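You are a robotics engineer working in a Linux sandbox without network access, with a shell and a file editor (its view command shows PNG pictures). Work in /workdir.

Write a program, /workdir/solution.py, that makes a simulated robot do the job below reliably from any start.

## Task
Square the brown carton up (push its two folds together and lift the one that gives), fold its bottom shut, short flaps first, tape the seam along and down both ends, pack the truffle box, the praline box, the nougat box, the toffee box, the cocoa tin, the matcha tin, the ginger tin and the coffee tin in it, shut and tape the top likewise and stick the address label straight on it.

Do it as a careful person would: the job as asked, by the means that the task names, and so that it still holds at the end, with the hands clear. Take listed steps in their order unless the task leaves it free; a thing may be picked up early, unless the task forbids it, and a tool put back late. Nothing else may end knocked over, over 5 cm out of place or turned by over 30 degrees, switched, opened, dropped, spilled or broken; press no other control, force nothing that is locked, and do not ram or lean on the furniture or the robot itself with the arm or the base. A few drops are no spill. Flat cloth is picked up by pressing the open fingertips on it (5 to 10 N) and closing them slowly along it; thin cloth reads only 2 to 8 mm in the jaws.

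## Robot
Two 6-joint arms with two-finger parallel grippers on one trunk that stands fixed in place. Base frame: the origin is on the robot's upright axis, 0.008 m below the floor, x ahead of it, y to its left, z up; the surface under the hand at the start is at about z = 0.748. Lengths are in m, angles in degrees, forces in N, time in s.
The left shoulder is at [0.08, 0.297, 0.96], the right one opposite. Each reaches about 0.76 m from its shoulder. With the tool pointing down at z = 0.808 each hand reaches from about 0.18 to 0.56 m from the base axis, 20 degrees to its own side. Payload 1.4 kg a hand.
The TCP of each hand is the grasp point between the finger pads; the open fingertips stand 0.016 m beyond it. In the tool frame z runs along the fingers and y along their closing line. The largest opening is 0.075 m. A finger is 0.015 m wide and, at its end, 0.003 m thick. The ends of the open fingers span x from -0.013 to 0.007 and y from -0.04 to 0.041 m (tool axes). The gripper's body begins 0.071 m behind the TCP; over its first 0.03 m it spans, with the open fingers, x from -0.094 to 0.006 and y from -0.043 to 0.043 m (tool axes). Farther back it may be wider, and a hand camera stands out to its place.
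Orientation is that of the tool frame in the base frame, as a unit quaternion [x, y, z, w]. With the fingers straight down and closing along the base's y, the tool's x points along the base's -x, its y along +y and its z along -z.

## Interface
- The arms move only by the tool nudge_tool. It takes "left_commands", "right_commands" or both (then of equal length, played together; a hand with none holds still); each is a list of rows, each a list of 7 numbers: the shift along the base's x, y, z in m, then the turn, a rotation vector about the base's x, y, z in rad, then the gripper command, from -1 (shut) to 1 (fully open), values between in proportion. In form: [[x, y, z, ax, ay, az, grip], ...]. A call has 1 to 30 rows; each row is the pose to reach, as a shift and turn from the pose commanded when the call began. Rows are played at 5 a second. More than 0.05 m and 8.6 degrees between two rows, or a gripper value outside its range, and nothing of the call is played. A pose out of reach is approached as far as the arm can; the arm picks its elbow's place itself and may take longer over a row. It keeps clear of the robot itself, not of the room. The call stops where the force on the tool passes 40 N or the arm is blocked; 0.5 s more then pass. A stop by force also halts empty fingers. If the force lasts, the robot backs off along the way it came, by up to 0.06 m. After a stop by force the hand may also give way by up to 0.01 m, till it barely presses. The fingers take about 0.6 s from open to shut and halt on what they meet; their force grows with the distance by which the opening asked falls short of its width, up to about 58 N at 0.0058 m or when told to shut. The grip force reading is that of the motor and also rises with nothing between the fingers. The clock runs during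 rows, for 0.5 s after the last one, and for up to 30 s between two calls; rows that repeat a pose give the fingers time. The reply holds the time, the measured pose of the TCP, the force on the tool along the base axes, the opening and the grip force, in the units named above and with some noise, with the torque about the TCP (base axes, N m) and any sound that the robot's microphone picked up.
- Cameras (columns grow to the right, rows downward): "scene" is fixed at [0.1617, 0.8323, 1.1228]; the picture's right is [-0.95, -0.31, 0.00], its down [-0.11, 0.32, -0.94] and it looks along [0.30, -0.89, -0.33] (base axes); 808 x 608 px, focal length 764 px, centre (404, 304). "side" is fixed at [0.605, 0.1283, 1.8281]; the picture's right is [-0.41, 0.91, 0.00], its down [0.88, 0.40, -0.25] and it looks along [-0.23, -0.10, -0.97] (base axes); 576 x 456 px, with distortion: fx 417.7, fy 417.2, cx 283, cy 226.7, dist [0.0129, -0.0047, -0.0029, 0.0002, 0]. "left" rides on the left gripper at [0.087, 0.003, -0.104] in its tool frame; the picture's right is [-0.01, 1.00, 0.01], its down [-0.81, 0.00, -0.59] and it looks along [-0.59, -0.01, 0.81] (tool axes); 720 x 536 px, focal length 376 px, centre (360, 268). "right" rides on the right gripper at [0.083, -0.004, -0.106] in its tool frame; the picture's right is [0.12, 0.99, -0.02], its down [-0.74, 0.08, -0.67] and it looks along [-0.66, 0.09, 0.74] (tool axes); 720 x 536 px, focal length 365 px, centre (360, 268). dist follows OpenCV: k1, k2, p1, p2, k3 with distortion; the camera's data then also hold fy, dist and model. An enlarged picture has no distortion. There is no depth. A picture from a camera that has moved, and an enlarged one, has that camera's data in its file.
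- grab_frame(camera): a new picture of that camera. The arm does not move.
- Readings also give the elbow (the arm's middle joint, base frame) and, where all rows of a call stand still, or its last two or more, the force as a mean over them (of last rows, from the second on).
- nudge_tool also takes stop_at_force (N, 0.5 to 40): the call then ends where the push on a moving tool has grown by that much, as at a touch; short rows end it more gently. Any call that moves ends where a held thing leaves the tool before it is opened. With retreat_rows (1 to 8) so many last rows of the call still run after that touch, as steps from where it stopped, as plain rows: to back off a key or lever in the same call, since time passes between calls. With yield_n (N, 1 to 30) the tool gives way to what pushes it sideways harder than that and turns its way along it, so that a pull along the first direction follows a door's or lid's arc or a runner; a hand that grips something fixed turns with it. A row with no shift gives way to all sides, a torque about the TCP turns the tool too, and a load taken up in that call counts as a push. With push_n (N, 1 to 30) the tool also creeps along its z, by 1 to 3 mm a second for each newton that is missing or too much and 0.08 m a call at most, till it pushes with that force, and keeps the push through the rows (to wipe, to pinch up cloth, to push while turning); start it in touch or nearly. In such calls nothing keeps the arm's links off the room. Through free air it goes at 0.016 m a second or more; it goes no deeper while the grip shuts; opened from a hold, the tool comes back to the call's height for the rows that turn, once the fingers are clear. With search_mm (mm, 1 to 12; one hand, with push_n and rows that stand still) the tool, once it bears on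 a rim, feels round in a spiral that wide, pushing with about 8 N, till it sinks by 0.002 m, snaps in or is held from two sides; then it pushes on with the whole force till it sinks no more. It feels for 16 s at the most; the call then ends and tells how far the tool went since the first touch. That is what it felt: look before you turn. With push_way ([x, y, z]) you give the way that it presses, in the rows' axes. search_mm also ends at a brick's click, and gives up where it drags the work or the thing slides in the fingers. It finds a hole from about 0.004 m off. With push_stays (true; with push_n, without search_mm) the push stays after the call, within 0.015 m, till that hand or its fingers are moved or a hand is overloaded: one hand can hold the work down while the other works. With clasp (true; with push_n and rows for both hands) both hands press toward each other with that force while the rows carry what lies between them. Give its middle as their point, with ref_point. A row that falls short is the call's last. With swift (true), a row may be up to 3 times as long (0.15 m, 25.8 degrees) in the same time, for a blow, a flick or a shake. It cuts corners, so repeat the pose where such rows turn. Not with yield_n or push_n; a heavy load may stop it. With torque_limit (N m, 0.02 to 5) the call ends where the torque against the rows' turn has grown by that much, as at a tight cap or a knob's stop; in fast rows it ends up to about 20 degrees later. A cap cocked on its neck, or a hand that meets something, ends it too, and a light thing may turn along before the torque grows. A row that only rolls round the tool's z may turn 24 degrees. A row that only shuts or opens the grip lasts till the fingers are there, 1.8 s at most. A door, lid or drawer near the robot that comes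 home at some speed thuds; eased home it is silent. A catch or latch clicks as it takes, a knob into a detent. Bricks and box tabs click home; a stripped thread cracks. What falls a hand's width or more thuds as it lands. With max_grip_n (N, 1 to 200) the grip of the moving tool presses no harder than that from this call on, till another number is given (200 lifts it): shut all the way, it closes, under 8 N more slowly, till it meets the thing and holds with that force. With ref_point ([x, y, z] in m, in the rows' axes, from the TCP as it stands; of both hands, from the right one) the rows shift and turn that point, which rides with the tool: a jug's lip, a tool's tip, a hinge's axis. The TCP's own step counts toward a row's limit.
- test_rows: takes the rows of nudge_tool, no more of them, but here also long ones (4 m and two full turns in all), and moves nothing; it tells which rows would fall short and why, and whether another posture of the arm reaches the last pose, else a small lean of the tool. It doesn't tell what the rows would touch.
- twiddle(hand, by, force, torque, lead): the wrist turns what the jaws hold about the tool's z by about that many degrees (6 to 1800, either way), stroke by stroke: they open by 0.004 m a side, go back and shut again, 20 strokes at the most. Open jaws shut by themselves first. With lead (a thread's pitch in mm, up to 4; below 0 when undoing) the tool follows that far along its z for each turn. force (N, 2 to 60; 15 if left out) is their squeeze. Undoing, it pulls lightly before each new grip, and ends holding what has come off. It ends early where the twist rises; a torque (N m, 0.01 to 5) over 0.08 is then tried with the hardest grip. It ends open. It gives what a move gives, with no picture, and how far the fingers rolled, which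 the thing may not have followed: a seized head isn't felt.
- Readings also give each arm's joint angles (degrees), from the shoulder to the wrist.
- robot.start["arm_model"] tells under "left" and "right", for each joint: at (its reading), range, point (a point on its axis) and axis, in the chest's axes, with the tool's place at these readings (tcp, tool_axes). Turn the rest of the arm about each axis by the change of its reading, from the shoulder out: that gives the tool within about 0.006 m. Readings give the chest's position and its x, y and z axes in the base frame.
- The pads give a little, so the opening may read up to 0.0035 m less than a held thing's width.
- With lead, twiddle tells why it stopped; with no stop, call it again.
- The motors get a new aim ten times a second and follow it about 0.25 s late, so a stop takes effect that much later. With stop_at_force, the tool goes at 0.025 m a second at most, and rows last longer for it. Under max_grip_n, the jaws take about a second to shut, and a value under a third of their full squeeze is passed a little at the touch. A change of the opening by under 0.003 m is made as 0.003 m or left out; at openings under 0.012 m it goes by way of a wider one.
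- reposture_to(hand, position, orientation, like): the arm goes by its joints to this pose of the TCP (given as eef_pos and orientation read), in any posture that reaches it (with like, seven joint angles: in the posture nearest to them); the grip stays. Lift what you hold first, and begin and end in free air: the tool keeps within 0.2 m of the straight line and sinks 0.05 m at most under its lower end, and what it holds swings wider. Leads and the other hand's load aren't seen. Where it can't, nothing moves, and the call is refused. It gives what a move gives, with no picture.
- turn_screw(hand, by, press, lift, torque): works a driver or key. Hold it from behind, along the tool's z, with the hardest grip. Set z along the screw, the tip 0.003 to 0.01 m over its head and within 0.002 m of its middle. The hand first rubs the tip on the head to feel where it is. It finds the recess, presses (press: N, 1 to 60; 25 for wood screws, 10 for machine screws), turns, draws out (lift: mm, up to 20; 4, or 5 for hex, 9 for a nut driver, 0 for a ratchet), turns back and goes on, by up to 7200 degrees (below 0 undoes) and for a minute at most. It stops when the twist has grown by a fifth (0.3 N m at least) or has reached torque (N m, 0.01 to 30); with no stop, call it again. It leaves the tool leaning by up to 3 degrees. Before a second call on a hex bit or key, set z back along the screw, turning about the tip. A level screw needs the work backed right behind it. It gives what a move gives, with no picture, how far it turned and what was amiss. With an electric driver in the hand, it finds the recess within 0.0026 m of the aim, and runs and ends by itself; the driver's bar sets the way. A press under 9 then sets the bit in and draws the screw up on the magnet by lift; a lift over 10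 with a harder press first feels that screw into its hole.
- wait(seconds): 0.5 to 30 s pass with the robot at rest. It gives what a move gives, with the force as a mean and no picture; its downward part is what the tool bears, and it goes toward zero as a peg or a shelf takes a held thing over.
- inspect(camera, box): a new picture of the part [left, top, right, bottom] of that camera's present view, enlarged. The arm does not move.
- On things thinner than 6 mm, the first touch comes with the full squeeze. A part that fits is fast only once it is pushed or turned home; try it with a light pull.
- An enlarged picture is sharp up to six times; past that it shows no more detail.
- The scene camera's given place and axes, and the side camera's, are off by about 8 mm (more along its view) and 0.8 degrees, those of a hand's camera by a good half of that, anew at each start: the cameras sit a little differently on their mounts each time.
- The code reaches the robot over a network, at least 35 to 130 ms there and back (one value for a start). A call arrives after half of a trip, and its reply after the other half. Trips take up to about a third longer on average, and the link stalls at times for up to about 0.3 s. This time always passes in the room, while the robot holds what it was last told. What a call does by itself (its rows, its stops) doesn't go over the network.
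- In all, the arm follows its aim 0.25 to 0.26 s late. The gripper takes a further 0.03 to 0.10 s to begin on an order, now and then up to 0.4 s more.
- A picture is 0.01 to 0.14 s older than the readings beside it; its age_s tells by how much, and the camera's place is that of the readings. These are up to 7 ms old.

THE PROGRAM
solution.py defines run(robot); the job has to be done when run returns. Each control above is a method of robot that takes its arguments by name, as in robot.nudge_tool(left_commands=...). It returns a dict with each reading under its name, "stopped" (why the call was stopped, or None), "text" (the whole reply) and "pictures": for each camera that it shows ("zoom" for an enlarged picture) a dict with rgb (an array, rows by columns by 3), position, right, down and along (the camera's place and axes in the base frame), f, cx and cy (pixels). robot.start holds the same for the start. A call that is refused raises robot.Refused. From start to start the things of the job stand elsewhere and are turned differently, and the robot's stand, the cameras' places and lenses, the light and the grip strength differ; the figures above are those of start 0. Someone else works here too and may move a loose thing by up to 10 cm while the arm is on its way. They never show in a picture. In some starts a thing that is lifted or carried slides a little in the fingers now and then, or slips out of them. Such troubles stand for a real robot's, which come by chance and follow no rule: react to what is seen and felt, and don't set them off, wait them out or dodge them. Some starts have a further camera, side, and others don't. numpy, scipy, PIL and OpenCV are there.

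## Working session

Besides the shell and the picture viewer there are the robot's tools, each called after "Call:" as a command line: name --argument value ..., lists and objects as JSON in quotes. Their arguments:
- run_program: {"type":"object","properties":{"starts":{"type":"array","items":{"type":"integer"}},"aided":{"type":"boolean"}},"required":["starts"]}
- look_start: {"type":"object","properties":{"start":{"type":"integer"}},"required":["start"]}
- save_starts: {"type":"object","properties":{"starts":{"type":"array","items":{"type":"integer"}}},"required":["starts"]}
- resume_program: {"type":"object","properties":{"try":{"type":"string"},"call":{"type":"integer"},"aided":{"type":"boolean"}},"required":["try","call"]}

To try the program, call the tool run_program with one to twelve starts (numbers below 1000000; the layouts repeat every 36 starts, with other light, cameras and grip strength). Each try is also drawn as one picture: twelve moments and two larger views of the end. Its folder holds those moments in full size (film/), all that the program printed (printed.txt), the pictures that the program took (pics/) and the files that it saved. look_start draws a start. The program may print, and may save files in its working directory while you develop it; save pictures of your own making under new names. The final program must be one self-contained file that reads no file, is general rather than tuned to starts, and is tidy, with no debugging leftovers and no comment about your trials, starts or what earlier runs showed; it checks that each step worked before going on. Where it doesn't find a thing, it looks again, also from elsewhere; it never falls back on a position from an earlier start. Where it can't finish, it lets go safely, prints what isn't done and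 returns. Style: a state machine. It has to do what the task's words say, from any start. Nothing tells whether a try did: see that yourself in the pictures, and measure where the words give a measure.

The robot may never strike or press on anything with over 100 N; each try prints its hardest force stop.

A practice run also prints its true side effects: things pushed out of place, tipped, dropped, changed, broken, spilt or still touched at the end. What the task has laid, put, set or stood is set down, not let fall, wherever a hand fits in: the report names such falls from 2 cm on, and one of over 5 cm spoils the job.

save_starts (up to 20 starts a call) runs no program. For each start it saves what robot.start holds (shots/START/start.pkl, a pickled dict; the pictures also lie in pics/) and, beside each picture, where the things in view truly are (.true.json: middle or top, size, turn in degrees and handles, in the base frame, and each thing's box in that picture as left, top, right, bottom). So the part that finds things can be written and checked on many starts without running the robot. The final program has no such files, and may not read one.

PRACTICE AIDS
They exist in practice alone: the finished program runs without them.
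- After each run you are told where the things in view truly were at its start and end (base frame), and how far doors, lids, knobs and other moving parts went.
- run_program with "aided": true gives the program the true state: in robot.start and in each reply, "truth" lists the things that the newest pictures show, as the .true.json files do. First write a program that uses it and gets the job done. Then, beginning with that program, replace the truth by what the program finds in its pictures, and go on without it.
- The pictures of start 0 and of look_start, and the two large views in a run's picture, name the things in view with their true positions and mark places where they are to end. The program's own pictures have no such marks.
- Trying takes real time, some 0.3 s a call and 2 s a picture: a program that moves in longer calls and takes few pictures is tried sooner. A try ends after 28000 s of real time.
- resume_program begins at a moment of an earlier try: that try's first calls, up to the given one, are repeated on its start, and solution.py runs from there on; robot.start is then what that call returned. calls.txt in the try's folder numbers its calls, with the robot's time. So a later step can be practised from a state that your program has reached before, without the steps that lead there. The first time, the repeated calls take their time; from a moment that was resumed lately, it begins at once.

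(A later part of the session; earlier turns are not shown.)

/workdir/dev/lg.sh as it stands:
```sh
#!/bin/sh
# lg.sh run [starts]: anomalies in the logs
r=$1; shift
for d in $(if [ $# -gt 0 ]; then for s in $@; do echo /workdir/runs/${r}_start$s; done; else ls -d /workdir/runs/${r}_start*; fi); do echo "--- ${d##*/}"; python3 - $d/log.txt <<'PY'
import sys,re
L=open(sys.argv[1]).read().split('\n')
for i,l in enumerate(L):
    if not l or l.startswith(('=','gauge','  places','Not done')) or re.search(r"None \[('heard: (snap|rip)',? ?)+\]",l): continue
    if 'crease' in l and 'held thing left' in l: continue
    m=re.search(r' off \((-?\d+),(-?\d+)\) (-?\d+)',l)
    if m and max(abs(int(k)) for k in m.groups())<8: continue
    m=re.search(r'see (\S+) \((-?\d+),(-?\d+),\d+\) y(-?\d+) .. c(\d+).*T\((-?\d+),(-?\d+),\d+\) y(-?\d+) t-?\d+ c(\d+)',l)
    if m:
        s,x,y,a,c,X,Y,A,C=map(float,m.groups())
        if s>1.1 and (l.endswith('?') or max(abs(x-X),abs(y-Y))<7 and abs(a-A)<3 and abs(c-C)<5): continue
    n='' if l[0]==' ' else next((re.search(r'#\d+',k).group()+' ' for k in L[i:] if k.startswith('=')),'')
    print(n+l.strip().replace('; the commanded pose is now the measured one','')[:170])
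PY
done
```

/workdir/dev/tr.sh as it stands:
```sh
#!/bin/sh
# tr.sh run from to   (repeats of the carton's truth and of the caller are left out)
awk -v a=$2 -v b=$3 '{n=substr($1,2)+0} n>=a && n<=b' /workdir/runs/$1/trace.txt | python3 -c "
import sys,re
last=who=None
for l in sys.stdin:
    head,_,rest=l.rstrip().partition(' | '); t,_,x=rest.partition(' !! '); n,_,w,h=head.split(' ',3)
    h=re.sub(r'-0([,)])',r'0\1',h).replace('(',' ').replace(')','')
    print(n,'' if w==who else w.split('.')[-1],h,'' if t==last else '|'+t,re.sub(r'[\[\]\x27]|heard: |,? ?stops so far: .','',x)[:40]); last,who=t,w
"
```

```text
truly, at the start (base frame, m): brown carton middle [0.481, 0.122, 0.735], turned -85.0 degrees; truffle box middle [0.572, 0.372, 0.752], turned -8.0 degrees; brown carton inside top [0.436, 0.118, 0.817], turned -85.0 degrees; praline box middle [0.702, 0.487, 0.752], turned -157.0 degrees; nougat box middle [0.53, 0.457, 0.752], turned -74.0 degrees; toffee box middle [0.708, 0.259, 0.752], turned -58.0 degrees; cocoa tin middle [0.468, 0.55, 0.752], turned -94.0 degrees; matcha tin middle [0.689, 0.134, 0.752], turned -71.0 degrees; ginger tin middle [0.78, 0.372, 0.752], turned -69.0 degrees; coffee tin middle [0.785, 0.259, 0.752], turned 143.0 degrees; address label middle [0.509, -0.443, 0.809], turned -78.0 degrees; brown carton back bottom flap middle [0.405, -0.046, 0.745], turned to 0.0 degrees (shut 90.0, open 0.0); brown carton right bottom flap middle [0.412, -0.08, 0.738], turned to -0.0 degrees (shut 90.0, open 0.0); brown carton front bottom flap middle [0.39, 0.114, 0.735], turned to 0.0 degrees (shut 90.0, open 0.0); brown carton left bottom flap middle [0.39, 0.149, 0.742], turned to 0.0 degrees (shut 90.0, open 0.0); brown carton back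 wall middle [0.496, -0.037, 0.745], turned to 178.0 degrees (shut 90.0, open 0.0)
truly, at the end (base frame, m): brown carton middle [0.551, 0.018, 0.786], turned -46.0 degrees; truffle box middle [0.469, -0.098, 0.757], turned -136.0 degrees; brown carton inside top [0.491, -0.039, 0.741], turned -46.0 degrees; praline box middle [0.519, 0.014, 0.757], turned -45.0 degrees; nougat box middle [0.553, -0.022, 0.758], turned -135.0 degrees; toffee box middle [0.435, -0.062, 0.758], turned 44.0 degrees; cocoa tin middle [0.471, -0.074, 0.794], turned -100.0 degrees; matcha tin middle [0.48, -0.02, 0.758], turned 61.0 degrees; ginger tin middle [0.512, -0.058, 0.758], turned -102.0 degrees; coffee tin middle [0.521, -0.005, 0.794], turned 40.0 degrees; address label middle [0.458, -0.073, 0.839], turned 43.0 degrees; label feeder middle [0.541, -0.436, 0.771], turned -78.0 degrees; red tape gun middle [0.537, -0.25, 0.763], turned 7.0 degrees; brown carton back wall middle [0.437, -0.1, 0.786], turned to 92.4 degrees (shut 90.0, open 0.0); brown carton back top flap middle [0.466, -0.072, 0.837], turned to 90.2 degrees (shut 90.0, open 0.0)
truly, parts that move: brown carton back bottom flap turns from 90 (shut) to 0 (open) degrees: 0 at the start, -10.2 to 90.3 on the way, 90 at the end; brown carton right bottom flap turns from 90 (shut) to 0 (open) degrees: -0 at the start, -0.9 to 156.9 on the way, 89.8 at the end; brown carton front bottom flap turns from 90 (shut) to 0 (open) degrees: 0 at the start, -1.2 to 90.3 on the way, 90 at the end; brown carton left bottom flap turns from 90 (shut) to 0 (open) degrees: 0 at the start, 0 to 154 on the way, 89.7 at the end; brown carton back wall turns from 90 (shut) to 0 (open) degrees: 178 at the start, 85.3 to 178 on the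 way, 92.4 at the end; brown carton right wall turns from 90 (shut) to 0 (open) degrees: 2 at the start, 2 to 134.6 on the way, 87.6 at the end; brown carton left wall turns from 90 (shut) to 0 (open) degrees: 2 at the start, 2 to 130.4 on the way, 87.6 at the end; brown carton left top flap turns from 90 (shut) to 0 (open) degrees: 0 at the start, -0.1 to 163.3 on the way, 94.7 at the end
done 7 {('gather', 3, 0): 2} 1071

start 395: the program ran to its end; ended at 1641 s after 1024 calls; force stops 0; side effects: none; picture: runs/121_start395/film.png
truly, at the start (base frame, m): brown carton middle [0.493, 0.072, 0.746], turned -88.0 degrees; truffle box middle [0.439, 0.458, 0.762], turned -116.0 degrees; brown carton inside top [0.449, 0.07, 0.828], turned -88.0 degrees; praline box middle [0.724, 0.125, 0.762], turned -57.0 degrees; nougat box middle [0.55, 0.353, 0.762], turned -70.0 degrees; toffee box middle [0.396, 0.24, 0.762], turned 36.0 degrees; cocoa tin middle [0.357, 0.401, 0.763], turned -117.0 degrees; matcha tin middle [0.747, 0.272, 0.763], turned -55.0 degrees; ginger tin middle [0.563, 0.437, 0.763], turned -90.0 degrees; coffee tin middle [0.663, 0.452, 0.763], turned 84.0 degrees; address label middle [0.485, -0.421, 0.819], turned -94.0 degrees; brown carton back bottom flap middle [0.407, -0.091, 0.755], turned to 0.0 degrees (shut 90.0, open 0.0); brown carton front bottom flap middle [0.402, 0.069, 0.746], turned to 0.0 degrees (shut 90.0, open 0.0); brown carton left bottom flap middle [0.405, 0.104, 0.753], turned to 0.0 degrees (shut 90.0, open 0.0); brown carton right bottom flap middle [0.412, -0.126, 0.749], turned to -0.0 degrees (shut 90.0, open 0.0); brown carton back wall middle [0.498, -0.088, 0.755], turned to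 178.0 degrees (shut 90.0, open 0.0)
truly, at the end (base frame, m): brown carton middle [0.479, -0.036, 0.797], turned -42.0 degrees; truffle box middle [0.37, -0.124, 0.768], turned -42.0 degrees; brown carton inside top [0.424, -0.096, 0.752], turned -42.0 degrees; praline box middle [0.444, -0.04, 0.768], turned 50.0 degrees; nougat box middle [0.406, -0.157, 0.768], turned -132.0 degrees; toffee box middle [0.481, -0.073, 0.768], turned -40.0 degrees; cocoa tin middle [0.408, -0.083, 0.768], turned 21.0 degrees; matcha tin middle [0.452, -0.074, 0.804], turned -126.0 degrees; ginger tin middle [0.401, -0.134, 0.804], turned 121.0 degrees; coffee tin middle [0.444, -0.116, 0.769], turned 38.0 degrees; address label middle [0.391, -0.13, 0.849], turned 48.0 degrees; label feeder middle [0.518, -0.424, 0.782], turned -94.0 degrees; brown carton back wall middle [0.374, -0.161, 0.797], turned to 92.4 degrees (shut 90.0, open 0.0); brown carton back top flap middle [0.401, -0.131, 0.847], turned to 90.5 degrees (shut 90.0, open 0.0); red tape gun middle [0.5, -0.276, 0.773], turned 5.0 degrees; brown carton right top flap middle [0.482, -0.151, 0.836], turned to 100.5 degrees (shut 90.0, open 0.0)
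truly, parts that move: brown carton back bottom flap turns from 90 (shut) to 0 (open) degrees: 0 at the start, -14.6 to 90.3 on the way, 90 at the end; brown carton front bottom flap turns from 90 (shut) to 0 (open) degrees: 0 at the start, -0.4 to 90.3 on the way, 90 at the end; brown carton left bottom flap turns from 90 (shut) to 0 (open) degrees: 0 at the start, -0.1 to 155.8 on the way, 89.7 at the end; brown carton right bottom flap turns from 90 (shut) to 0 (open) degrees: -0 at the start, -0.6 to 163.5 on the way, 89.8 at the end; brown carton back wall turns from 90 (shut) to 0 (open) degrees: 178 at the start, 74.6 to 178 on the way, 92.4 at the end; brown carton left wall turns from 90 (shut) to 0 (open) degrees: 2 at the start, 2 to 129.7 on the way, 87.6 at the end; brown carton right wall turns from 90 (shut) to 0 (open) degrees: 2 at the start, 2 to 134 on the way, 87.6 at the end; brown carton back top flap turns from 90 (shut) to 0 (open) degrees: 0 at the start, -1.9 to 90.6 on the way, 90.5 at the end
done 7 {('prepare', 0, 0): 2} 1024

start 375: the program ran to its end; ended at 1699 s after 1017 calls; force stops 0; side effects: none; picture: runs/121_start375/film.png
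truly, at the start (base frame, m): brown carton middle [0.489, 0.029, 0.735], turned -80.0 degrees; truffle box middle [0.711, 0.058, 0.752], turned 112.0 degrees; brown carton inside top [0.445, 0.021, 0.817], turned -80.0 degrees; praline box middle [0.601, 0.381, 0.752], turned 154.0 degrees; nougat box middle [0.51, 0.219, 0.752], turned -12.0 degrees; toffee box middle [0.386, 0.269, 0.752], turned -41.0 degrees; cocoa tin middle [0.695, 0.206, 0.752], turned -115.0 degrees; matcha tin middle [0.776, 0.199, 0.752], turned 170.0 degrees; ginger tin middle [0.421, 0.415, 0.752], turned -55.0 degrees; coffee tin middle [0.481, 0.341, 0.752], turned 147.0 degrees; address label middle [0.571, -0.491, 0.809], turned -83.0 degrees; brown carton front bottom flap middle [0.399, 0.013, 0.735], turned to 0.0 degrees (shut 90.0, open 0.0); brown carton left bottom flap middle [0.397, 0.048, 0.742], turned to 0.0 degrees (shut 90.0, open 0.0); brown carton back bottom flap middle [0.428, -0.144, 0.745], turned to 0.0 degrees (shut 90.0, open 0.0); brown carton right bottom flap middle [0.438, -0.178, 0.738], turned to -0.0 degrees (shut 90.0, open 0.0); brown carton left wall middle [0.483, 0.064, 0.742], turned to 2.0 degrees (shut 90.0, open 0.0)
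truly, at the end (base frame, m): brown carton middle [0.55, -0.059, 0.786], turned -44.0 degrees; truffle box middle [0.516, -0.061, 0.757], turned -133.0 degrees; brown carton inside top [0.493, -0.117, 0.741], turned -44.0 degrees; praline box middle [0.474, -0.178, 0.758], turned 46.0 degrees; nougat box middle [0.551, -0.096, 0.758], turned -133.0 degrees; toffee box middle [0.439, -0.144, 0.758], turned 46.0 degrees; cocoa tin middle [0.523, -0.091, 0.794], turned 178.0 degrees; matcha tin middle [0.47, -0.152, 0.794], turned -147.0 degrees; ginger tin middle [0.478, -0.103, 0.758], turned 75.0 degrees; coffee tin middle [0.514, -0.136, 0.758], turned 75.0 degrees; address label middle [0.464, -0.154, 0.839], turned 47.0 degrees; brown carton back wall middle [0.44, -0.18, 0.786], turned to 92.4 degrees (shut 90.0, open 0.0); brown carton back top flap middle [0.469, -0.151, 0.837], turned to 90.3 degrees (shut 90.0, open 0.0); label feeder middle [0.604, -0.487, 0.771], turned -83.0 degrees; brown carton right top flap middle [0.549, -0.174, 0.831], turned to 92.7 degrees (shut 90.0, open 0.0); red tape gun middle [0.585, -0.318, 0.763], turned 36.0 degrees
truly, parts that move: brown carton front bottom flap turns from 90 (shut) to 0 (open) degrees: 0 at the start, -1.1 to 90.4 on the way, 90.1 at the end; brown carton left bottom flap turns from 90 (shut) to 0 (open) degrees: 0 at the start, 0 to 158.5 on the way, 89.7 at the end; brown carton back bottom flap turns from 90 (shut) to 0 (open) degrees: 0 at the start, -18.2 to 90.3 on the way, 90 at the end; brown carton right bottom flap turns from 90 (shut) to 0 (open) degrees: -0 at the start, -0.6 to 155.5 on the way, 89.8 at the end; brown carton left wall turns from 90 (shut) to 0 (open) degrees: 2 at the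 start, 2 to 128.5 on the way, 87.6 at the end; brown carton back wall turns from 90 (shut) to 0 (open) degrees: 178 at the start, 84.9 to 178 on the way, 92.4 at the end; brown carton right wall turns from 90 (shut) to 0 (open) degrees: 2 at the start, 2 to 135 on the way, 87.6 at the end; brown carton left top flap turns from 90 (shut) to 0 (open) degrees: 0 at the start, -0.7 to 159.3 on the way, 90.5 at the end
done 7 {('pack', 3, 0): 1} 1017
```

```bash
cd /workdir; ls; wc -l src/*; dev/lg.sh 121 384 | grep -v "bare 0\|slip (\| see " | head -60
```

```text
__pycache__
dev
pics
runs
shots
solution.py
src
start0
   315 src/1_core.py
   289 src/2_rig.py
   303 src/3_see.py
   190 src/4_things.py
    89 src/5_carton.py
   374 src/6_plans.py
   256 src/7_cell.py
   377 src/8_moving.py
   507 src/90_work.py
   301 src/91_job.py
     6 src/mk.sh
  3007 total
--- 121_start384
#328 gather: the toffee box slipped from the jaws
#349 toffee box off (-10,1) -0
#376 cocoa tin off (-4,-8) 0
!! 441 pinch.nip None ['stopped in row 6 (right hand): the held thing left the tool; the commanded pose is now the']
#805 fold: the fingertips miss the back flap
#818 fold: the fingertips miss the back flap
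#831 fold: the fingertips miss the back flap
#844 fold: the fingertips miss the back flap
```

```bash
cd /workdir; cat src/91_job.py 2>/dev/null || ls src
```

```text
# ---------------------------------------------------------------- the job

class Job(Worker):
    """The state machine. Each state does one step, or finds it done, and names the next state."""
    STEPS = ('squaring the carton', 'folding its bottom', 'taping its bottom', 'packing the goods', 'folding its top',
             'taping its top', 'sticking the label on')
    WAY_OUT = {'give_up': 'clear_hands', 'return_gun': 'clear_hands', 'clear_hands': None}

    def __init__(self, robot):
        super().__init__(robot)
        self.state, self.done, self.visits, self.failures = 'survey', 0, Counter(), Counter()
        self.resume, self.given_up, self.creased, self.jams, self.fetched = None, False, {}, 0, []

    @property
    def stage(self):
        """What visits and failures are counted by."""
        return self.state, self.done, sum(good.packed for good in self.goods)

    def care(self, usual):
        """1 for the usual number of visits to a state, and less as it has to make do."""
        return np.interp(self.visits[self.stage], (usual, usual + 6), (1, .1))

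    def observe(self):
        carton, self.likely = self.see_carton(*self.likely), []
        return carton

    @property
    def place(self):
        """Where the carton is to stand for the step at hand."""
        return self.places[np.clip(self.done - 2, 0, 2)]

    def set_right(self, fitness, care):
        """Bring the carton back to its place if it has strayed too far: by a long flap while one stands. Tells whether it had."""
        carton, place = self.carton, self.place
        if fitness(carton) > .35 * care * fitness(place):
            return False
        if min(carton.folds[side] for side in SIDES) < 20:
            self.carry_toward(place, care)
        else:
            self.slide(carton.placed(place.foot, place.pose.yaw))
        self.observe()
        return True

    def survey(self):
        views = self.calibrate()
        self.find(self.card, views, self.table.inside(CELLS) > .3)
        for view in views:
            view.hide_behind(self.screens())
        for thing in [thing for thing in (self.feeder, self.gun, *self.goods) if not self.find(thing, views)]:
            arm = self.left if isinstance(thing, Good) else self.right
            self.search(thing, arm, self.carton.foot + self.table.pose.R @ (.05, arm.side * .33, 0))
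        return 'prepare'

    def prepare(self):
        """While the carton lies flat, put the gun and the goods out of the way of the work."""
        self.places = [self.work_place(Carton(closed=closed), packing) for closed, packing in ((False, False), (True, True), (True, False))]
        zone = self.course()
        self.reserved = np.vstack([zone, zone_of(*self.places, wider=.06)])
        if self.make_room(zone):
            return 'prepare'
        if not self.gun_turned:
            self.turn_gun(zone)
        return 'square'

    def square(self):
        carton = self.observe()
        if not carton.lying or carton.corner > 45:
            return 'stand'
        place = self.squaring_place(self.care(2))
        if place is carton:
            self.open_up(1.25 + .15 * min(self.failures[self.stage], 2))
        else:
            self.slide(place)
        return 'square'

    def stand(self):
        """Bring the carton upright and square to where it can be shut."""
        carton, care = self.carton, self.care(4)
        if carton.lying and carton.corner < 45:
            return 'square'
        square = not carton.lying and abs(carton.corner - 90) < 10 - 4 * care
        if square and self.fit_for_shutting(carton) > .5 * care * self.fit_for_shutting(self.place):
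            self.done, self.creased, self.jams = max(self.done, 1), {}, 0
            return 'fold'
        if carton.lying or carton.closed or not self.true_up(self.place):
            self.carry_toward(self.place, care)
        self.observe()
        return 'stand'

    def proud_flap(self):
        """The short flap that may be in the long ones' way: one that could not be squeezed home, after jams each in turn."""
        ends = sorted(ENDS, key=lambda side: -self.creased.get(side, 0))
        doubtful = self.jams or self.creased.get(ends[0], 0) > PROUD
        return ends[self.jams // 2 % 2] if doubtful and self.failures[self.stage] < 3 else None

    def fold(self):
        carton = self.carton
        if carton.lying:
            return 'stand'
        if self.set_right(self.fit_for_shutting, self.care(9)):
            return 'fold'
        standing = [side for side, fold in carton.folds.items() if fold < (45 if side in ENDS else 36)]
        fresh = [side for side in ENDS if side not in self.creased and max(carton.folds[long] for long in SIDES) < 10]
        if standing and standing[0] in ENDS:
            self.bend(standing[0])
        elif fresh:
            self.creased[fresh[0]] = self.crease(fresh[0], .012 if carton.closed or self.jams else .017)
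        elif not standing:
            self.done = 5 if carton.closed else 2
            return 'tape'
        else:
            return self.fold_long(*standing)
        self.observe()
        return 'fold'

    def fold_long(self, side, second=None):
        """If a long flap of the empty carton jams, the short ones are first squeezed once more."""
        self.bend(side, second and self.proud_flap())
        if self.observe().folds[side] < 36:
            self.creased, self.jams = self.creased if self.carton.closed or self.jams else {}, self.jams + 1
        return 'fold'

    def tape(self):
        if self.set_right(self.fit_for_taping, self.care(1)):
            return 'tape'
        self.make_room(zone_of(taping_plan().best(self.right, self.carton.pose, self.fixed())))
        if self.gun_step(self.gun.pose, True).merit <= 0:
            self.turn_gun()
        self.take_gun(True)
        self.roll_tape(.01 + .002 * self.failures[self.stage])
        self.lay_gun(self.gun.pose)
        return 'check_tape'

    def check_tape(self):
        carton = self.observe()
        if min(carton.folds[side] for side in SIDES) < 78:
            return 'fold'
        if self.bare_spots():
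            print('The tape is missing in places.')
            if self.visits[self.stage] < 3 + self.failures[('tape', *self.stage[1:])]:
                return 'tape'
        self.done = 6 if carton.closed else 3
        return 'label' if carton.closed else 'gather'

    def gather(self):
        """Fetch the far goods while the carton is not in the arm's way."""
        far = [good for good in self.by_distance(self.goods)
               if norm((good.pose.p - self.left.chain.base)[:2]) > (.61 if good in self.fetched else .52)]
        if not far or self.visits[self.stage] > 18 or self.failures[self.stage] > 3:
            self.review_goods()
            return 'turn_over'
        self.shift_good(far[0], zone_of(self.place, wider=.02))
        self.fetched.append(far[0])
        return 'gather'

    def turn_over(self):
        if self.observe().closed:
            return 'set_up'
        self.tip_over(self.place)
        return 'turn_over'

    def set_up(self):
        """Bring the carton, open end up, to where it can be packed."""
        care = self.care(3)
        if not self.carton.lying and self.fit_for_packing(self.carton) > .65 * care * self.fit_for_packing(self.place):
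            return 'pack'
        self.carry_toward(self.place, care)
        self.observe()
        return 'set_up'

    def pack(self):
        waiting = [good for good in self.goods if not good.packed]
        if not waiting:
            self.observe()
            self.done = 4
            return 'stand'
        place = PLACES[-len(waiting)]
        goods = self.by_distance(good for good in waiting if isinstance(good, place[0]))
        merits = {tilt: self.packing(self.carton, place, tilt).merit for tilt in tilts(place)}
        if max(merits.values()) <= 0:
            return 'set_up'
        for beside in PLACES[:-len(waiting)] if self.blocked[place] else ():
            if beside[:2] == (Box, place[1]):
                aims = self.enter(beside, max(merits, key=merits.get), 0)
                self.thread(aims[:4])
                self.shove(aims)
        choices = [(merit, (good, tilt)) for tilt, merit in merits.items() if merit > .6 * max(merits.values())
                   for good in goods if not good.lying]
        choice = pick_best(choices, lambda choice, least: self.picking(self.left, *choice, OFF_MIDDLE, least=max(least, .3)).merit)
        if choice:
            self.stow(choice[0], place, choice[1])
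        else:
            self.shift_good(goods[0])
        return 'pack'

    def label(self):
        merit, *how = self.labelling(self.observe())
        if merit < (.72 if self.visits[self.stage] < 3 else .1) and not self.right.held:
            goal = self.sliding_goal(self.carton, lambda goal, least: self.labelling(goal, least / .6)[0] * .6, 2)
            if self.labelling(goal)[0] > merit * 1.2:
                self.slide(goal)
                return 'label'
        check(how, 'the hands cannot bring the label to the carton')
        self.stick_label(*how)
        carton, label = self.observe(), Label('label')
        check(label.refine(self.views, carton.pose @ how[3]), 'the label is not on the carton')
        if abs(wrap(label.pose.yaw - carton.pose.yaw, 180)) > 8:
            print('The label is stuck on askew.')
        self.done = 7
        return 'return_gun'

    @property
    def gun_is_back(self):
        home = self.gun_home
        return not home or not self.right.held and norm(self.gun.pose.p - home.p) < .04 and angle(self.gun.pose.R, home.R) < 23

    def return_gun(self):
        if self.gun_is_back:
            return 'clear_hands'
        pose, merit = self.home_for_gun(self.carton)
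        if not self.right.held and self.gun_step(self.gun.pose, False).merit <= 0:
            self.turn_gun()
        elif merit > .3:
            if not self.right.held:
                self.take_gun(False)
            self.lay_gun(pose)
            self.confirm(self.gun, self.right)
        else:
            self.slide(self.sliding_goal(self.observe(), lambda goal, _: self.home_for_gun(goal)[1] * 1.5))
            self.observe()
        return 'return_gun'

    def clear_hands(self):
        self.travel({arm: raised(arm, arm.side * 30) for arm in self.arms if not arm.held}, self.blocks(), Arm.FULL)
        return None

    def draw_back(self):
        """After a trouble: take all force off, let go of what is not carried, and raise the hands."""
        for arm in self.arms:
            arm.relax()
            arm.aim, arm.busy = Aim(arm.pose), False
        self.go({arm: arm.aim.exerting(opening=None if arm.held else min(arm.width + .02, Arm.FULL)) for arm in self.arms}, hold=5)
        for arm in self.arms:
            if arm.held and arm.width < arm.held.WIDTHS[0]:
                arm.held.upset = True
                self.release(arm, arm.width + .02)
            start, other = arm.aim.pose, self.other(arm).balls()
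            least = min(gap_between(arm.balls(), other)[0] - .005, -.005)
            way = list(takewhile(lambda pose: arm.reach(pose) > 0 and gap_between(arm.balls(arm.solve(pose)[0]), other)[0] > least, (
                start.back(.02 * (not arm.held)) + Z * z for z in np.linspace(0, max(TABLE_ABOUT + .22 - start.p[2], .05), 9))))
            if way:
                self.go({arm: way}, speed=.07)
        return 'take_stock' if self.table and not self.given_up else self.resume

    def unload(self):
        for arm in self.arms:
            if isinstance(arm.held, Good):
                self.set_good_aside(arm)

    def take_stock(self):
        self.unload()
        self.observe()
        if self.right.held is self.gun:
            self.lay_gun(self.gun.pose)
        self.review_goods()
        return self.resume

    def give_up(self):
        """Put down whatever the hands hold."""
        self.unload()
        if self.right.held is self.gun:
            self.lay_gun(self.gun.pose)
        return 'return_gun' if self.table else None

    def step(self):
        """Do one state. One that fails is taken up again; one that keeps failing leads to the way out."""
        state, stage = self.state, self.stage
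        self.visits[stage] += 1
        try:
            check(self.visits[stage] < 30, 'there is no headway')
            self.state = getattr(self, state)()
        except (Trouble, ValueError, ArithmeticError, cv2.error) as trouble:
            print(f'{state}: {trouble}')
            self.failures[stage] += 1
            if state not in ('draw_back', 'take_stock'):
                self.resume = 'check_tape' if state == 'tape' else state
            if self.failures[stage] > 5:
                self.resume, self.given_up = self.resume and self.WAY_OUT.get(self.resume, 'give_up'), True
            self.state = self.resume if state == 'draw_back' else 'draw_back'

    def run(self):
        while self.state:
            self.step()
        left = self.STEPS[self.done:] + ('putting the tape gun back',) * (not self.gun_is_back)
        print('Not done: ' + ', '.join(left) + '.' if left else 'The carton is packed, taped and labelled.')


def run(robot):
    Job(robot).run()
```

```bash
cd /workdir; sed -n 120,330p src/90_work.py
```

```text
        self.go({arm: way[1] for arm, way in ways.items()}, speed=.03, hold=1)
        self.settle(left, right, tolerance=.001)
        along = carton.pose.R[:, 0]
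        self.go({arm: way[2].exerting() + along * arm.side * .006 for arm, way in ways.items()}, speed=.03, hold=1)
        for first, last, share in ((2, 3, .35), (2, 4, harder), (4, 7, 1)):
            self.go({arm: [aim.exerting(aim.force * share) for aim in way[first:last]] for arm, way in ways.items()}, speed=.035, hold=1)
            if abs((left.lag() - right.lag()) @ along) > .025:
                self.go({arm: [aim.exerting() for aim in way[last - 1::-1]] for arm, way in ways.items()}, speed=.05)
                raise Trouble('the folds did not give')
        self.go({arm: way[7:] for arm, way in ways.items()}, speed=.045, hold=15)
        self.go({right: ways[right][:-len(BENDING) - 1:-1]}, speed=.04)
        self.back_off({right: along * .1}, .04)
        self.carton, self.likely = opened, [carton, opened.changed(None, 35).placed(opened.foot, carton.pose.yaw, True)]
        self.back_off({left: -left.aim.pose.R[:, 2] * .03, right: Z * .05})

    def shearing(self, target, sides, shift, turn, least=0.):
        """Both hands' steps that shear the tube past square by two flaps and bring it back to a target, and its stages."""
        carton, steps = self.carton, []
        over, last = (139, 94) if carton.corner < 90 else (75, 87)
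        start, end = (np.r_[k.foot, k.pose.yaw, corner] for k, corner in ((carton, carton.corner), (target, last)))
        middle = np.r_[end[:3] + shift, end[3] + turn, over]
        stages = [carton.changed(None, k[4]).placed(k[:3], k[3]) for k in (start, *np.linspace(start, middle, 5), *np.linspace(middle, end, 4)[1:])]
        merit, model = min(map(self.room_for, stages[3:])) * 2, Carton(corner=round(carton.corner))
        for arm, side in zip(self.arms, sides):
            if merit <= least:
                return [Step()], stages
            frames = [stage.hinge(side)[0] @ model.hinge(side)[0].inv() for stage in stages]
            other = Step(1, self.left, steps[0].aims[:2], steps[0].hand).swept if steps else None
            steps.append(pinch_plan(side, model.corner, (0,) * 8).best(arm, frames, self.surroundings(), other, least))
            merit = min(merit, steps[-1].merit)
        steps[0].merit = min(merit, ease(gap_between(*(step.balls for step in steps)).min())) if merit > 0 else merit
        return steps, stages

    def true_up(self, target):
        """Bend the standing tube's creases till it stays square, and set it at a target. Tells whether the hands could."""
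        choices = [(1 - math.hypot(x, y) * 2 - abs(turn + 30) / 300, (sides, vec(x, y, 0), turn)) for sides, x, y, turn in product(
            (('back', 'right'), ('back', 'front'), ('left', 'right'), ('left', 'front')), (-.04, 0, .04), (-.04, 0, .04), (0, -15, -30, -45))]
        choice = pick_best(choices, lambda choice, least: self.shearing(target, *choice, least)[0][0].merit, .7)
        if not choice:
            return False
        steps, stages = self.shearing(target, *choice)
        self.make_room(zone_of(*steps, *stages))
        self.pinch(*steps)
        self.carton, self.likely = stages[-1], [self.carton]
        self.go({step.arm: step.aims[2:6] for step in steps}, speed=.07, spin=25, hold=5)
        self.go({step.arm: step.aims[6:] for step in steps}, speed=.06, spin=20, hold=2)
        self.unpinch(*self.arms)
        return True

    # folding

    def keep_down(self, end, side):
        """One hand keeps a short flap down. Returns the other hand's step that bends a long flap over it."""
        carton, arm, blocks = self.carton, getattr(self, end), self.surroundings()
        plans = {arm: keeping_plan(end, side), self.other(arm): edge_plan(side, round(carton.folds[side]))}

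        def beginning_with(first):
            step, second = plans[first].best(first, carton.pose, blocks), self.other(first)
            swept = Step(1, first, step.aims[:7], hand_balls(Arm.FULL)).swept if step.aims else None
            return {first: step, second: plans[second].best(second, carton.pose, blocks, swept)}

        steps = max(map(beginning_with, self.arms), key=lambda steps: min(step.merit for step in steps.values()))
        check(min(step.merit for step in steps.values()) > 0, f'the hands cannot keep the {end} flap down')
        self.approach(steps[arm], opening=0)
        self.go({arm: steps[arm].aims[1]}, speed=.04, hold=1)
        check(norm(arm.lag()) < .018, f'the hand does not get down to the {end} flap')
        self.settle(arm, tolerance=.003, tries=2)
        arm.busy = True
        return steps[self.other(arm)]

    def bend(self, side, proud=None):
        """Press a flap down by its free edge, over a short one that may stand proud."""
        carton = self.carton
        step = self.keep_down(proud, side) if proud else self.either(edge_plan(side, round(carton.folds[side])), carton)
        check(step.merit > 0, f'the hands cannot get at the {side} flap')
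        arm, other, outward = step.arm, self.other(step.arm), carton.hinge(side)[0].R[:, 0]
        self.approach(step, opening=0)
        thought, seen = (state.flap(side, state.folds[side]) @ (Z * FLAP) for state in (carton, self.confirm_carton(arm)))
        above, first, *way = (aim + outward * np.clip((seen - thought) @ outward, -.008, .008) for aim in step.aims)
        self.go({arm: [above, first.exerting(-Z * 2)]}, speed=.03, hold=1)
        check(arm.lag()[2] < .012, f'the fingertips miss the {side} flap')
        self.carton, self.likely = carton.changed(**{side: 65 if side in ENDS else 45}), [carton]
        for i, aim in enumerate(way):
            lag = arm.lag()
            if not (-.018 if i < len(way) - 3 else -.03) < lag[2] < .026:
                self.carton, self.likely = carton.changed(**{side: 33}), [carton, self.carton]
                break
            if other.busy and i == len(way) - 4:
                self.stand_back(other)
            lag[2] *= i > 2
            arm.urge(.8 * lag)
            self.go({arm: aim}, speed=.05, hold=1)
        arm.relax()
        other.busy = False
        self.go({arm: [arm.aim.exerting(), arm.aim.exerting() + Z * (above.pose.p[2] - arm.aim.pose.p[2])]}, speed=.045)

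    def stand_back(self, arm):
        """Take one hand away while the other stays at its work."""
        other = self.other(arm)
        self.back_off({arm: Z * .025})
        arm.busy, other.busy = False, True
        self.move(arm, raised(arm, arm.side * 35))
        other.busy = False

    def crease(self, side, opening):
        """Squeeze a short flap against its wall, so that it stays down. Returns how far the jaws closed."""
        step = self.either(squeeze_plan(side), self.carton)
        check(step.merit > 0, f'the hands cannot get at the {side} flap')
        arm, aims = step.arm, step.aims
        self.approach(step, opening=Arm.FULL)
        self.confirm_carton()
        self.go({arm: aims[1:3]}, speed=.05, hold=1)
        check(norm(arm.lag()) < .02, f'the jaws do not get over the {side} wall')
        for width in (.05, .03, opening, opening):
            self.go({arm: aims[3].exerting(opening=width)}, hold=3, max_grip_n=200)
        reached = arm.width
        self.go({arm: [aim.exerting(opening=Arm.FULL) for aim in aims[2::-1]]}, speed=.035)
        self.carton = self.carton.changed(**{side: 93 if reached < PROUD else 78})
        return reached

    # taping

    def press_roller(self, x, z, pitch, force):
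        """Roll the gun to a point of the seam, pressing. The left hand pushes back against it."""
        left, right = self.arms
        aim = rolling(right.grip, x, z, pitch, force).within(self.carton.pose)
        backing, inward = left.aim.exerting(Z * left.aim.force[2] - aim.force * (.5, .5, 0)), unit(aim.force)
        right.urge(inward * (right.shift @ inward) * -.6)
        for _ in range(3):
            stopped, lag = self.go({right: aim, left: backing}, speed=.04, hold=1), right.lag()
            astray = lag - inward * (lag @ inward)
            check(not stopped and abs(lag @ inward) < .025 and norm(astray) < .035, 'the roller left its course')
            right.urge(astray * .5)
            if norm(astray) < .012:
                return
        raise Trouble('the roller is stuck')

    def float_roller(self, pitch, *points):
        """Lead the roller through points close to the carton."""
        arm = self.right
        aims = [rolling(arm.grip, x, z, pitch).within(self.carton.pose) for x, z in points]
        stopped = self.go({arm: aims, self.left: self.left.aim.exerting(Z * self.left.aim.force[2])}, speed=.04, hold=1)
        check(not stopped, f'the gun was stopped: {stopped}')
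        for _ in range(4):
            if norm(arm.lag()) < .003:
                return
            arm.urge(arm.lag())
            self.play({arm: [arm.aim] * 2})
        check(norm(arm.lag()) < .008, 'the roller does not get round the edge')

    def shut_flaps(self, step):
        """The left hand comes down astride the gap between the long flaps and holds them shut."""
        carton, arm = self.carton, self.left
        gap = carton.pose.R[:, 1] * FLAP / 2 * (sin(carton.folds['front']) - sin(carton.folds['back']))
        aims = [aim + gap * share for aim, share in zip(step.aims, (1, 1, .5, 0, 0, 0))]
        self.approach(Step(1, arm, aims, step.hand), opening=Arm.FULL)
        self.confirm_carton()
        self.go({arm: aims[1:]}, speed=.04, hold=2)
        check(arm.lag()[2] > -.012, 'the long flaps do not shut')
        self.carton, self.likely = carton.changed(**SHUT), [carton]
        shut = self.confirm_carton(within=.02)
        check(min(shut.folds[side] for side in SIDES) > 75, 'a long flap is not held down')
        self.carton = shut.changed(**SHUT)

    def check_gun(self, within):
        """See that the gun lies in the jaws as it did before it was lifted. A nose that has sagged a little is allowed for."""
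        arm = self.right
        check(arm.width > Gun.WIDTHS[0], 'the tape gun slipped from the jaws')
        slip = arm.grip.R @ (self.see_roller() - self.roller)
        if -.016 < slip[2] < -.005:
            arm.grip = Pose(arm.grip.p, rot(Y, math.degrees(slip[2] / (Gun.ROLLER - arm.grip.p)[0])) @ arm.grip.R)
            slip[2] = 0
        reach = min(arm.reach(rolling(arm.grip, *point).within(self.carton.pose).pose) for point in TAPING)
        check(norm(slip) < within and reach > 0, 'the tape gun slid in the jaws')

    def roll_tape(self, within):
        """With the gun in the right hand: hold the long flaps shut and tape up one end, along the seam and down the other."""
        carton, (left, right), wide, high = self.carton, self.arms, AT_WALL + .005, ON_TOP + .004
        hold, steady = self.holding(carton, right.grip)
        check(min(hold.merit, steady.merit) > 0, 'the left hand cannot hold the flaps down')
        self.move(right, rolling(right.grip, *TAPING[0]).within(carton.pose).pose)
        self.check_gun(within)
        right.busy, self.heard = True, []
        self.shut_flaps(hold)
        self.float_roller(10, (wide, -TAB))
        for z in (-TAB, -.042, -.025, -.008):
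            self.press_roller(AT_WALL, z, 10, -X * 5.5)
        check('rip' in self.heard, 'the tape does not run')
        self.float_roller(6, (wide, -.008), (wide, .01), (.122, high), (.104, high))
        for point in ((.104, ON_TOP, 6), TAPING[3]):
            self.press_roller(*point, -Z * 6)
        self.back_off({left: Z * .03})
        self.dab(steady.aims[0].within(self.carton.pose @ carton.pose.inv()), 18)
        for point in (*TAPING[4:6], (-.08, ON_TOP, -42), TAPING[6]):
            self.press_roller(*point, -Z * 6)
        self.go({left: left.aim.exerting(-Z * 9)})
        self.float_roller(-55, (-.1, high), (-.122, high), (-wide, .012))
        self.float_roller(-55, (-wide, -.01))
        self.go({left: left.aim.exerting(-Z * 18)})
        for z in (-.01, -.026, -.042, -TAB):
            self.press_roller(-AT_WALL, z, -55, X * 6)
        self.cut_tape()
        self.back_off({left: Z * .03})
        self.move(left, raised(left, 45))
        self.back_off({right: Z * .08})
        right.busy = False

    def cut_tape(self):
        """Tip the gun onto its blade till the tape has parted, and draw it away."""
        (left, right), self.heard = self.arms, []
        for pitch, force in ((-47, 5), (-41, 6), (-40, 8), (-39, 10), (-38, 11)):
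```

```bash
cd /workdir; dev/tr.sh 121_start384 770 822 | cut -c1-230
```

```text
#770 travel l 395,61,283 e 0,3,-3 F 2,-1,2 w75 r 435,-228,271 e 2,1,-1 F 1,2,0 w75 |T(472,-127,52) y-45 t90 c88 f91/78/-1/-1 
#774 travel l 449,-24,149 e 2,1,2 F 0,0,1 w0  
#775 settle l 447,-25,147 e 0,0,0 F -1,1,0 w0  
#776 keep_down l 449,-39,98 e -2,1,-2 F -1,2,2 w0 |T(472,-127,52) y-45 t90 c88 f91/91/-1/-1 
#777 settle l 450,-39,97 e -1,1,-3 F -1,1,2 w0 |T(472,-127,52) y-45 t90 c88 f91/92/-1/-1? 
#778 travel r 414,-187,200 e -1,0,2 F -2,-1,-2 w0  
#779 settle r 416,-187,198 e 1,0,0 F -1,-1,0 w0  
#783 bend r 415,-186,181 e 0,1,-3 F 1,0,1 w0  
#784  r 417,-183,178 e -5,-2,-6 F -4,-2,10 w0 |T(472,-127,52) y-45 t90 c88 f91/92/2/-1? 
#785  r 423,-178,178 e -6,-3,-5 F -3,-2,10 w0 |T(472,-127,52) y-45 t90 c88 f91/92/7/-1? 
#786  r 430,-170,176 e -6,-3,-3 F -4,-3,10 w0 |T(472,-127,52) y-45 t90 c88 f91/92/14/-1? 
#787  r 442,-160,171 e -2,0,-2 F -4,-2,8 w0 |T(472,-127,52) y-45 t90 c88 f91/92/26/-1? 
#788  r 450,-152,165 e 0,1,0 F -5,-2,5 w0 |T(472,-127,52) y-45 t90 c88 f91/92/36/-1? 
#789 back_off l 453,-41,120 e 1,0,-5 F 0,-2,-2 w0 |T(472,-127,52) y-45 t90 c88 f91/82/36/-1? 
#790 travel l 270,455,245 e 1,-1,-4 F -2,-4,-2 w0 |T(472,-127,52) y-45 t90 c88 f91/82/36/-1 
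#791 bend r 455,-148,161 e 0,0,5 F -4,-1,4 w0 |T(472,-127,52) y-45 t90 c88 f91/84/41/-1 
#792  r 469,-136,138 e 12,9,4 F -1,1,6 w0 |T(472,-127,52) y-45 t90 c88 f91/87/62/-1 
#793  r 474,-132,117 e 16,14,-3 F 2,2,4 w0 |T(472,-127,52) y-45 t90 c88 f91/89/79/-1? 
#794  r 464,-143,107 e 6,3,0 F 2,3,4 w0 |T(469,-130,52) y-45 t90 c88 f91/89/85/-1? 
#795  r 458,-147,200 e 1,-1,2 F -3,-3,-2 w0 |T(469,-130,52) y-45 t90 c88 f91/87/43/-1? 
#796 travel l 393,59,285 e 0,3,-1 F 2,0,2 w75 r 411,-228,267 e 0,0,-2 F 2,0,0 w75 |T(469,-130,52) y-45 t90 c88 f91/84/42/-1? 
#800 travel l 536,-70,197 e 1,1,-1 F -8,3,-1 w0 r 301,-455,250 e 3,1,0 F 1,-1,0 w75  
#801 settle l 535,-71,199 e 0,0,1 F -2,1,-1 w0  
#805 bend l 528,-65,171 e -5,7,-13 F 2,0,1 w0  
#806 draw_back l 529,-64,170 e 1,1,-1 F -2,1,0 w20 r 301,-454,249 e 0,1,-1 F 1,-1,1 w75  
#807  l 522,-58,236 e 3,-1,0 F -3,2,-1 w20 |T(469,-130,52) y-45 t90 c88 f91/84/42/0? 
#808  r 301,-454,274 e 0,1,-2 F -2,2,-2 w75  
#809 travel l 395,52,283 e 5,-1,-2 F 2,-1,0 w75 r 408,-232,266 e -1,-2,-2 F 1,1,0 w75 |T(469,-130,52) y-45 t90 c88 f91/84/42/0 
#813 travel l 533,-73,199 e 0,-2,2 F 8,-2,1 w0 r 299,-456,249 e 1,1,0 F 1,-1,1 w75 |T(469,-130,52) y-45 t90 c88 f91/84/42/0? 
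#814 settle l 534,-71,198 e 1,1,0 F -2,2,0 w0  
#818 bend l 529,-66,170 e -3,7,-13 F 0,-1,2 w0 |T(469,-130,52) y-45 t90 c88 f91/84/42/1? 
#819 draw_back l 530,-66,170 e 1,0,-1 F 1,-1,0 w20 r 300,-455,249 e 0,0,0 F 0,0,0 w75  
#820  l 522,-57,232 e 3,0,-4 F -5,2,-3 w20  
#821  r 298,-454,274 e -1,1,-1 F -4,2,-3 w75  
#822 travel l 392,53,283 e 3,-1,-3 F 1,0,1 w75 r 408,-230,267 e -1,-1,-1 F -4,-2,-4 w75 |T(469,-130,52) y-45 t90 c88 f91/84/42/1 
```

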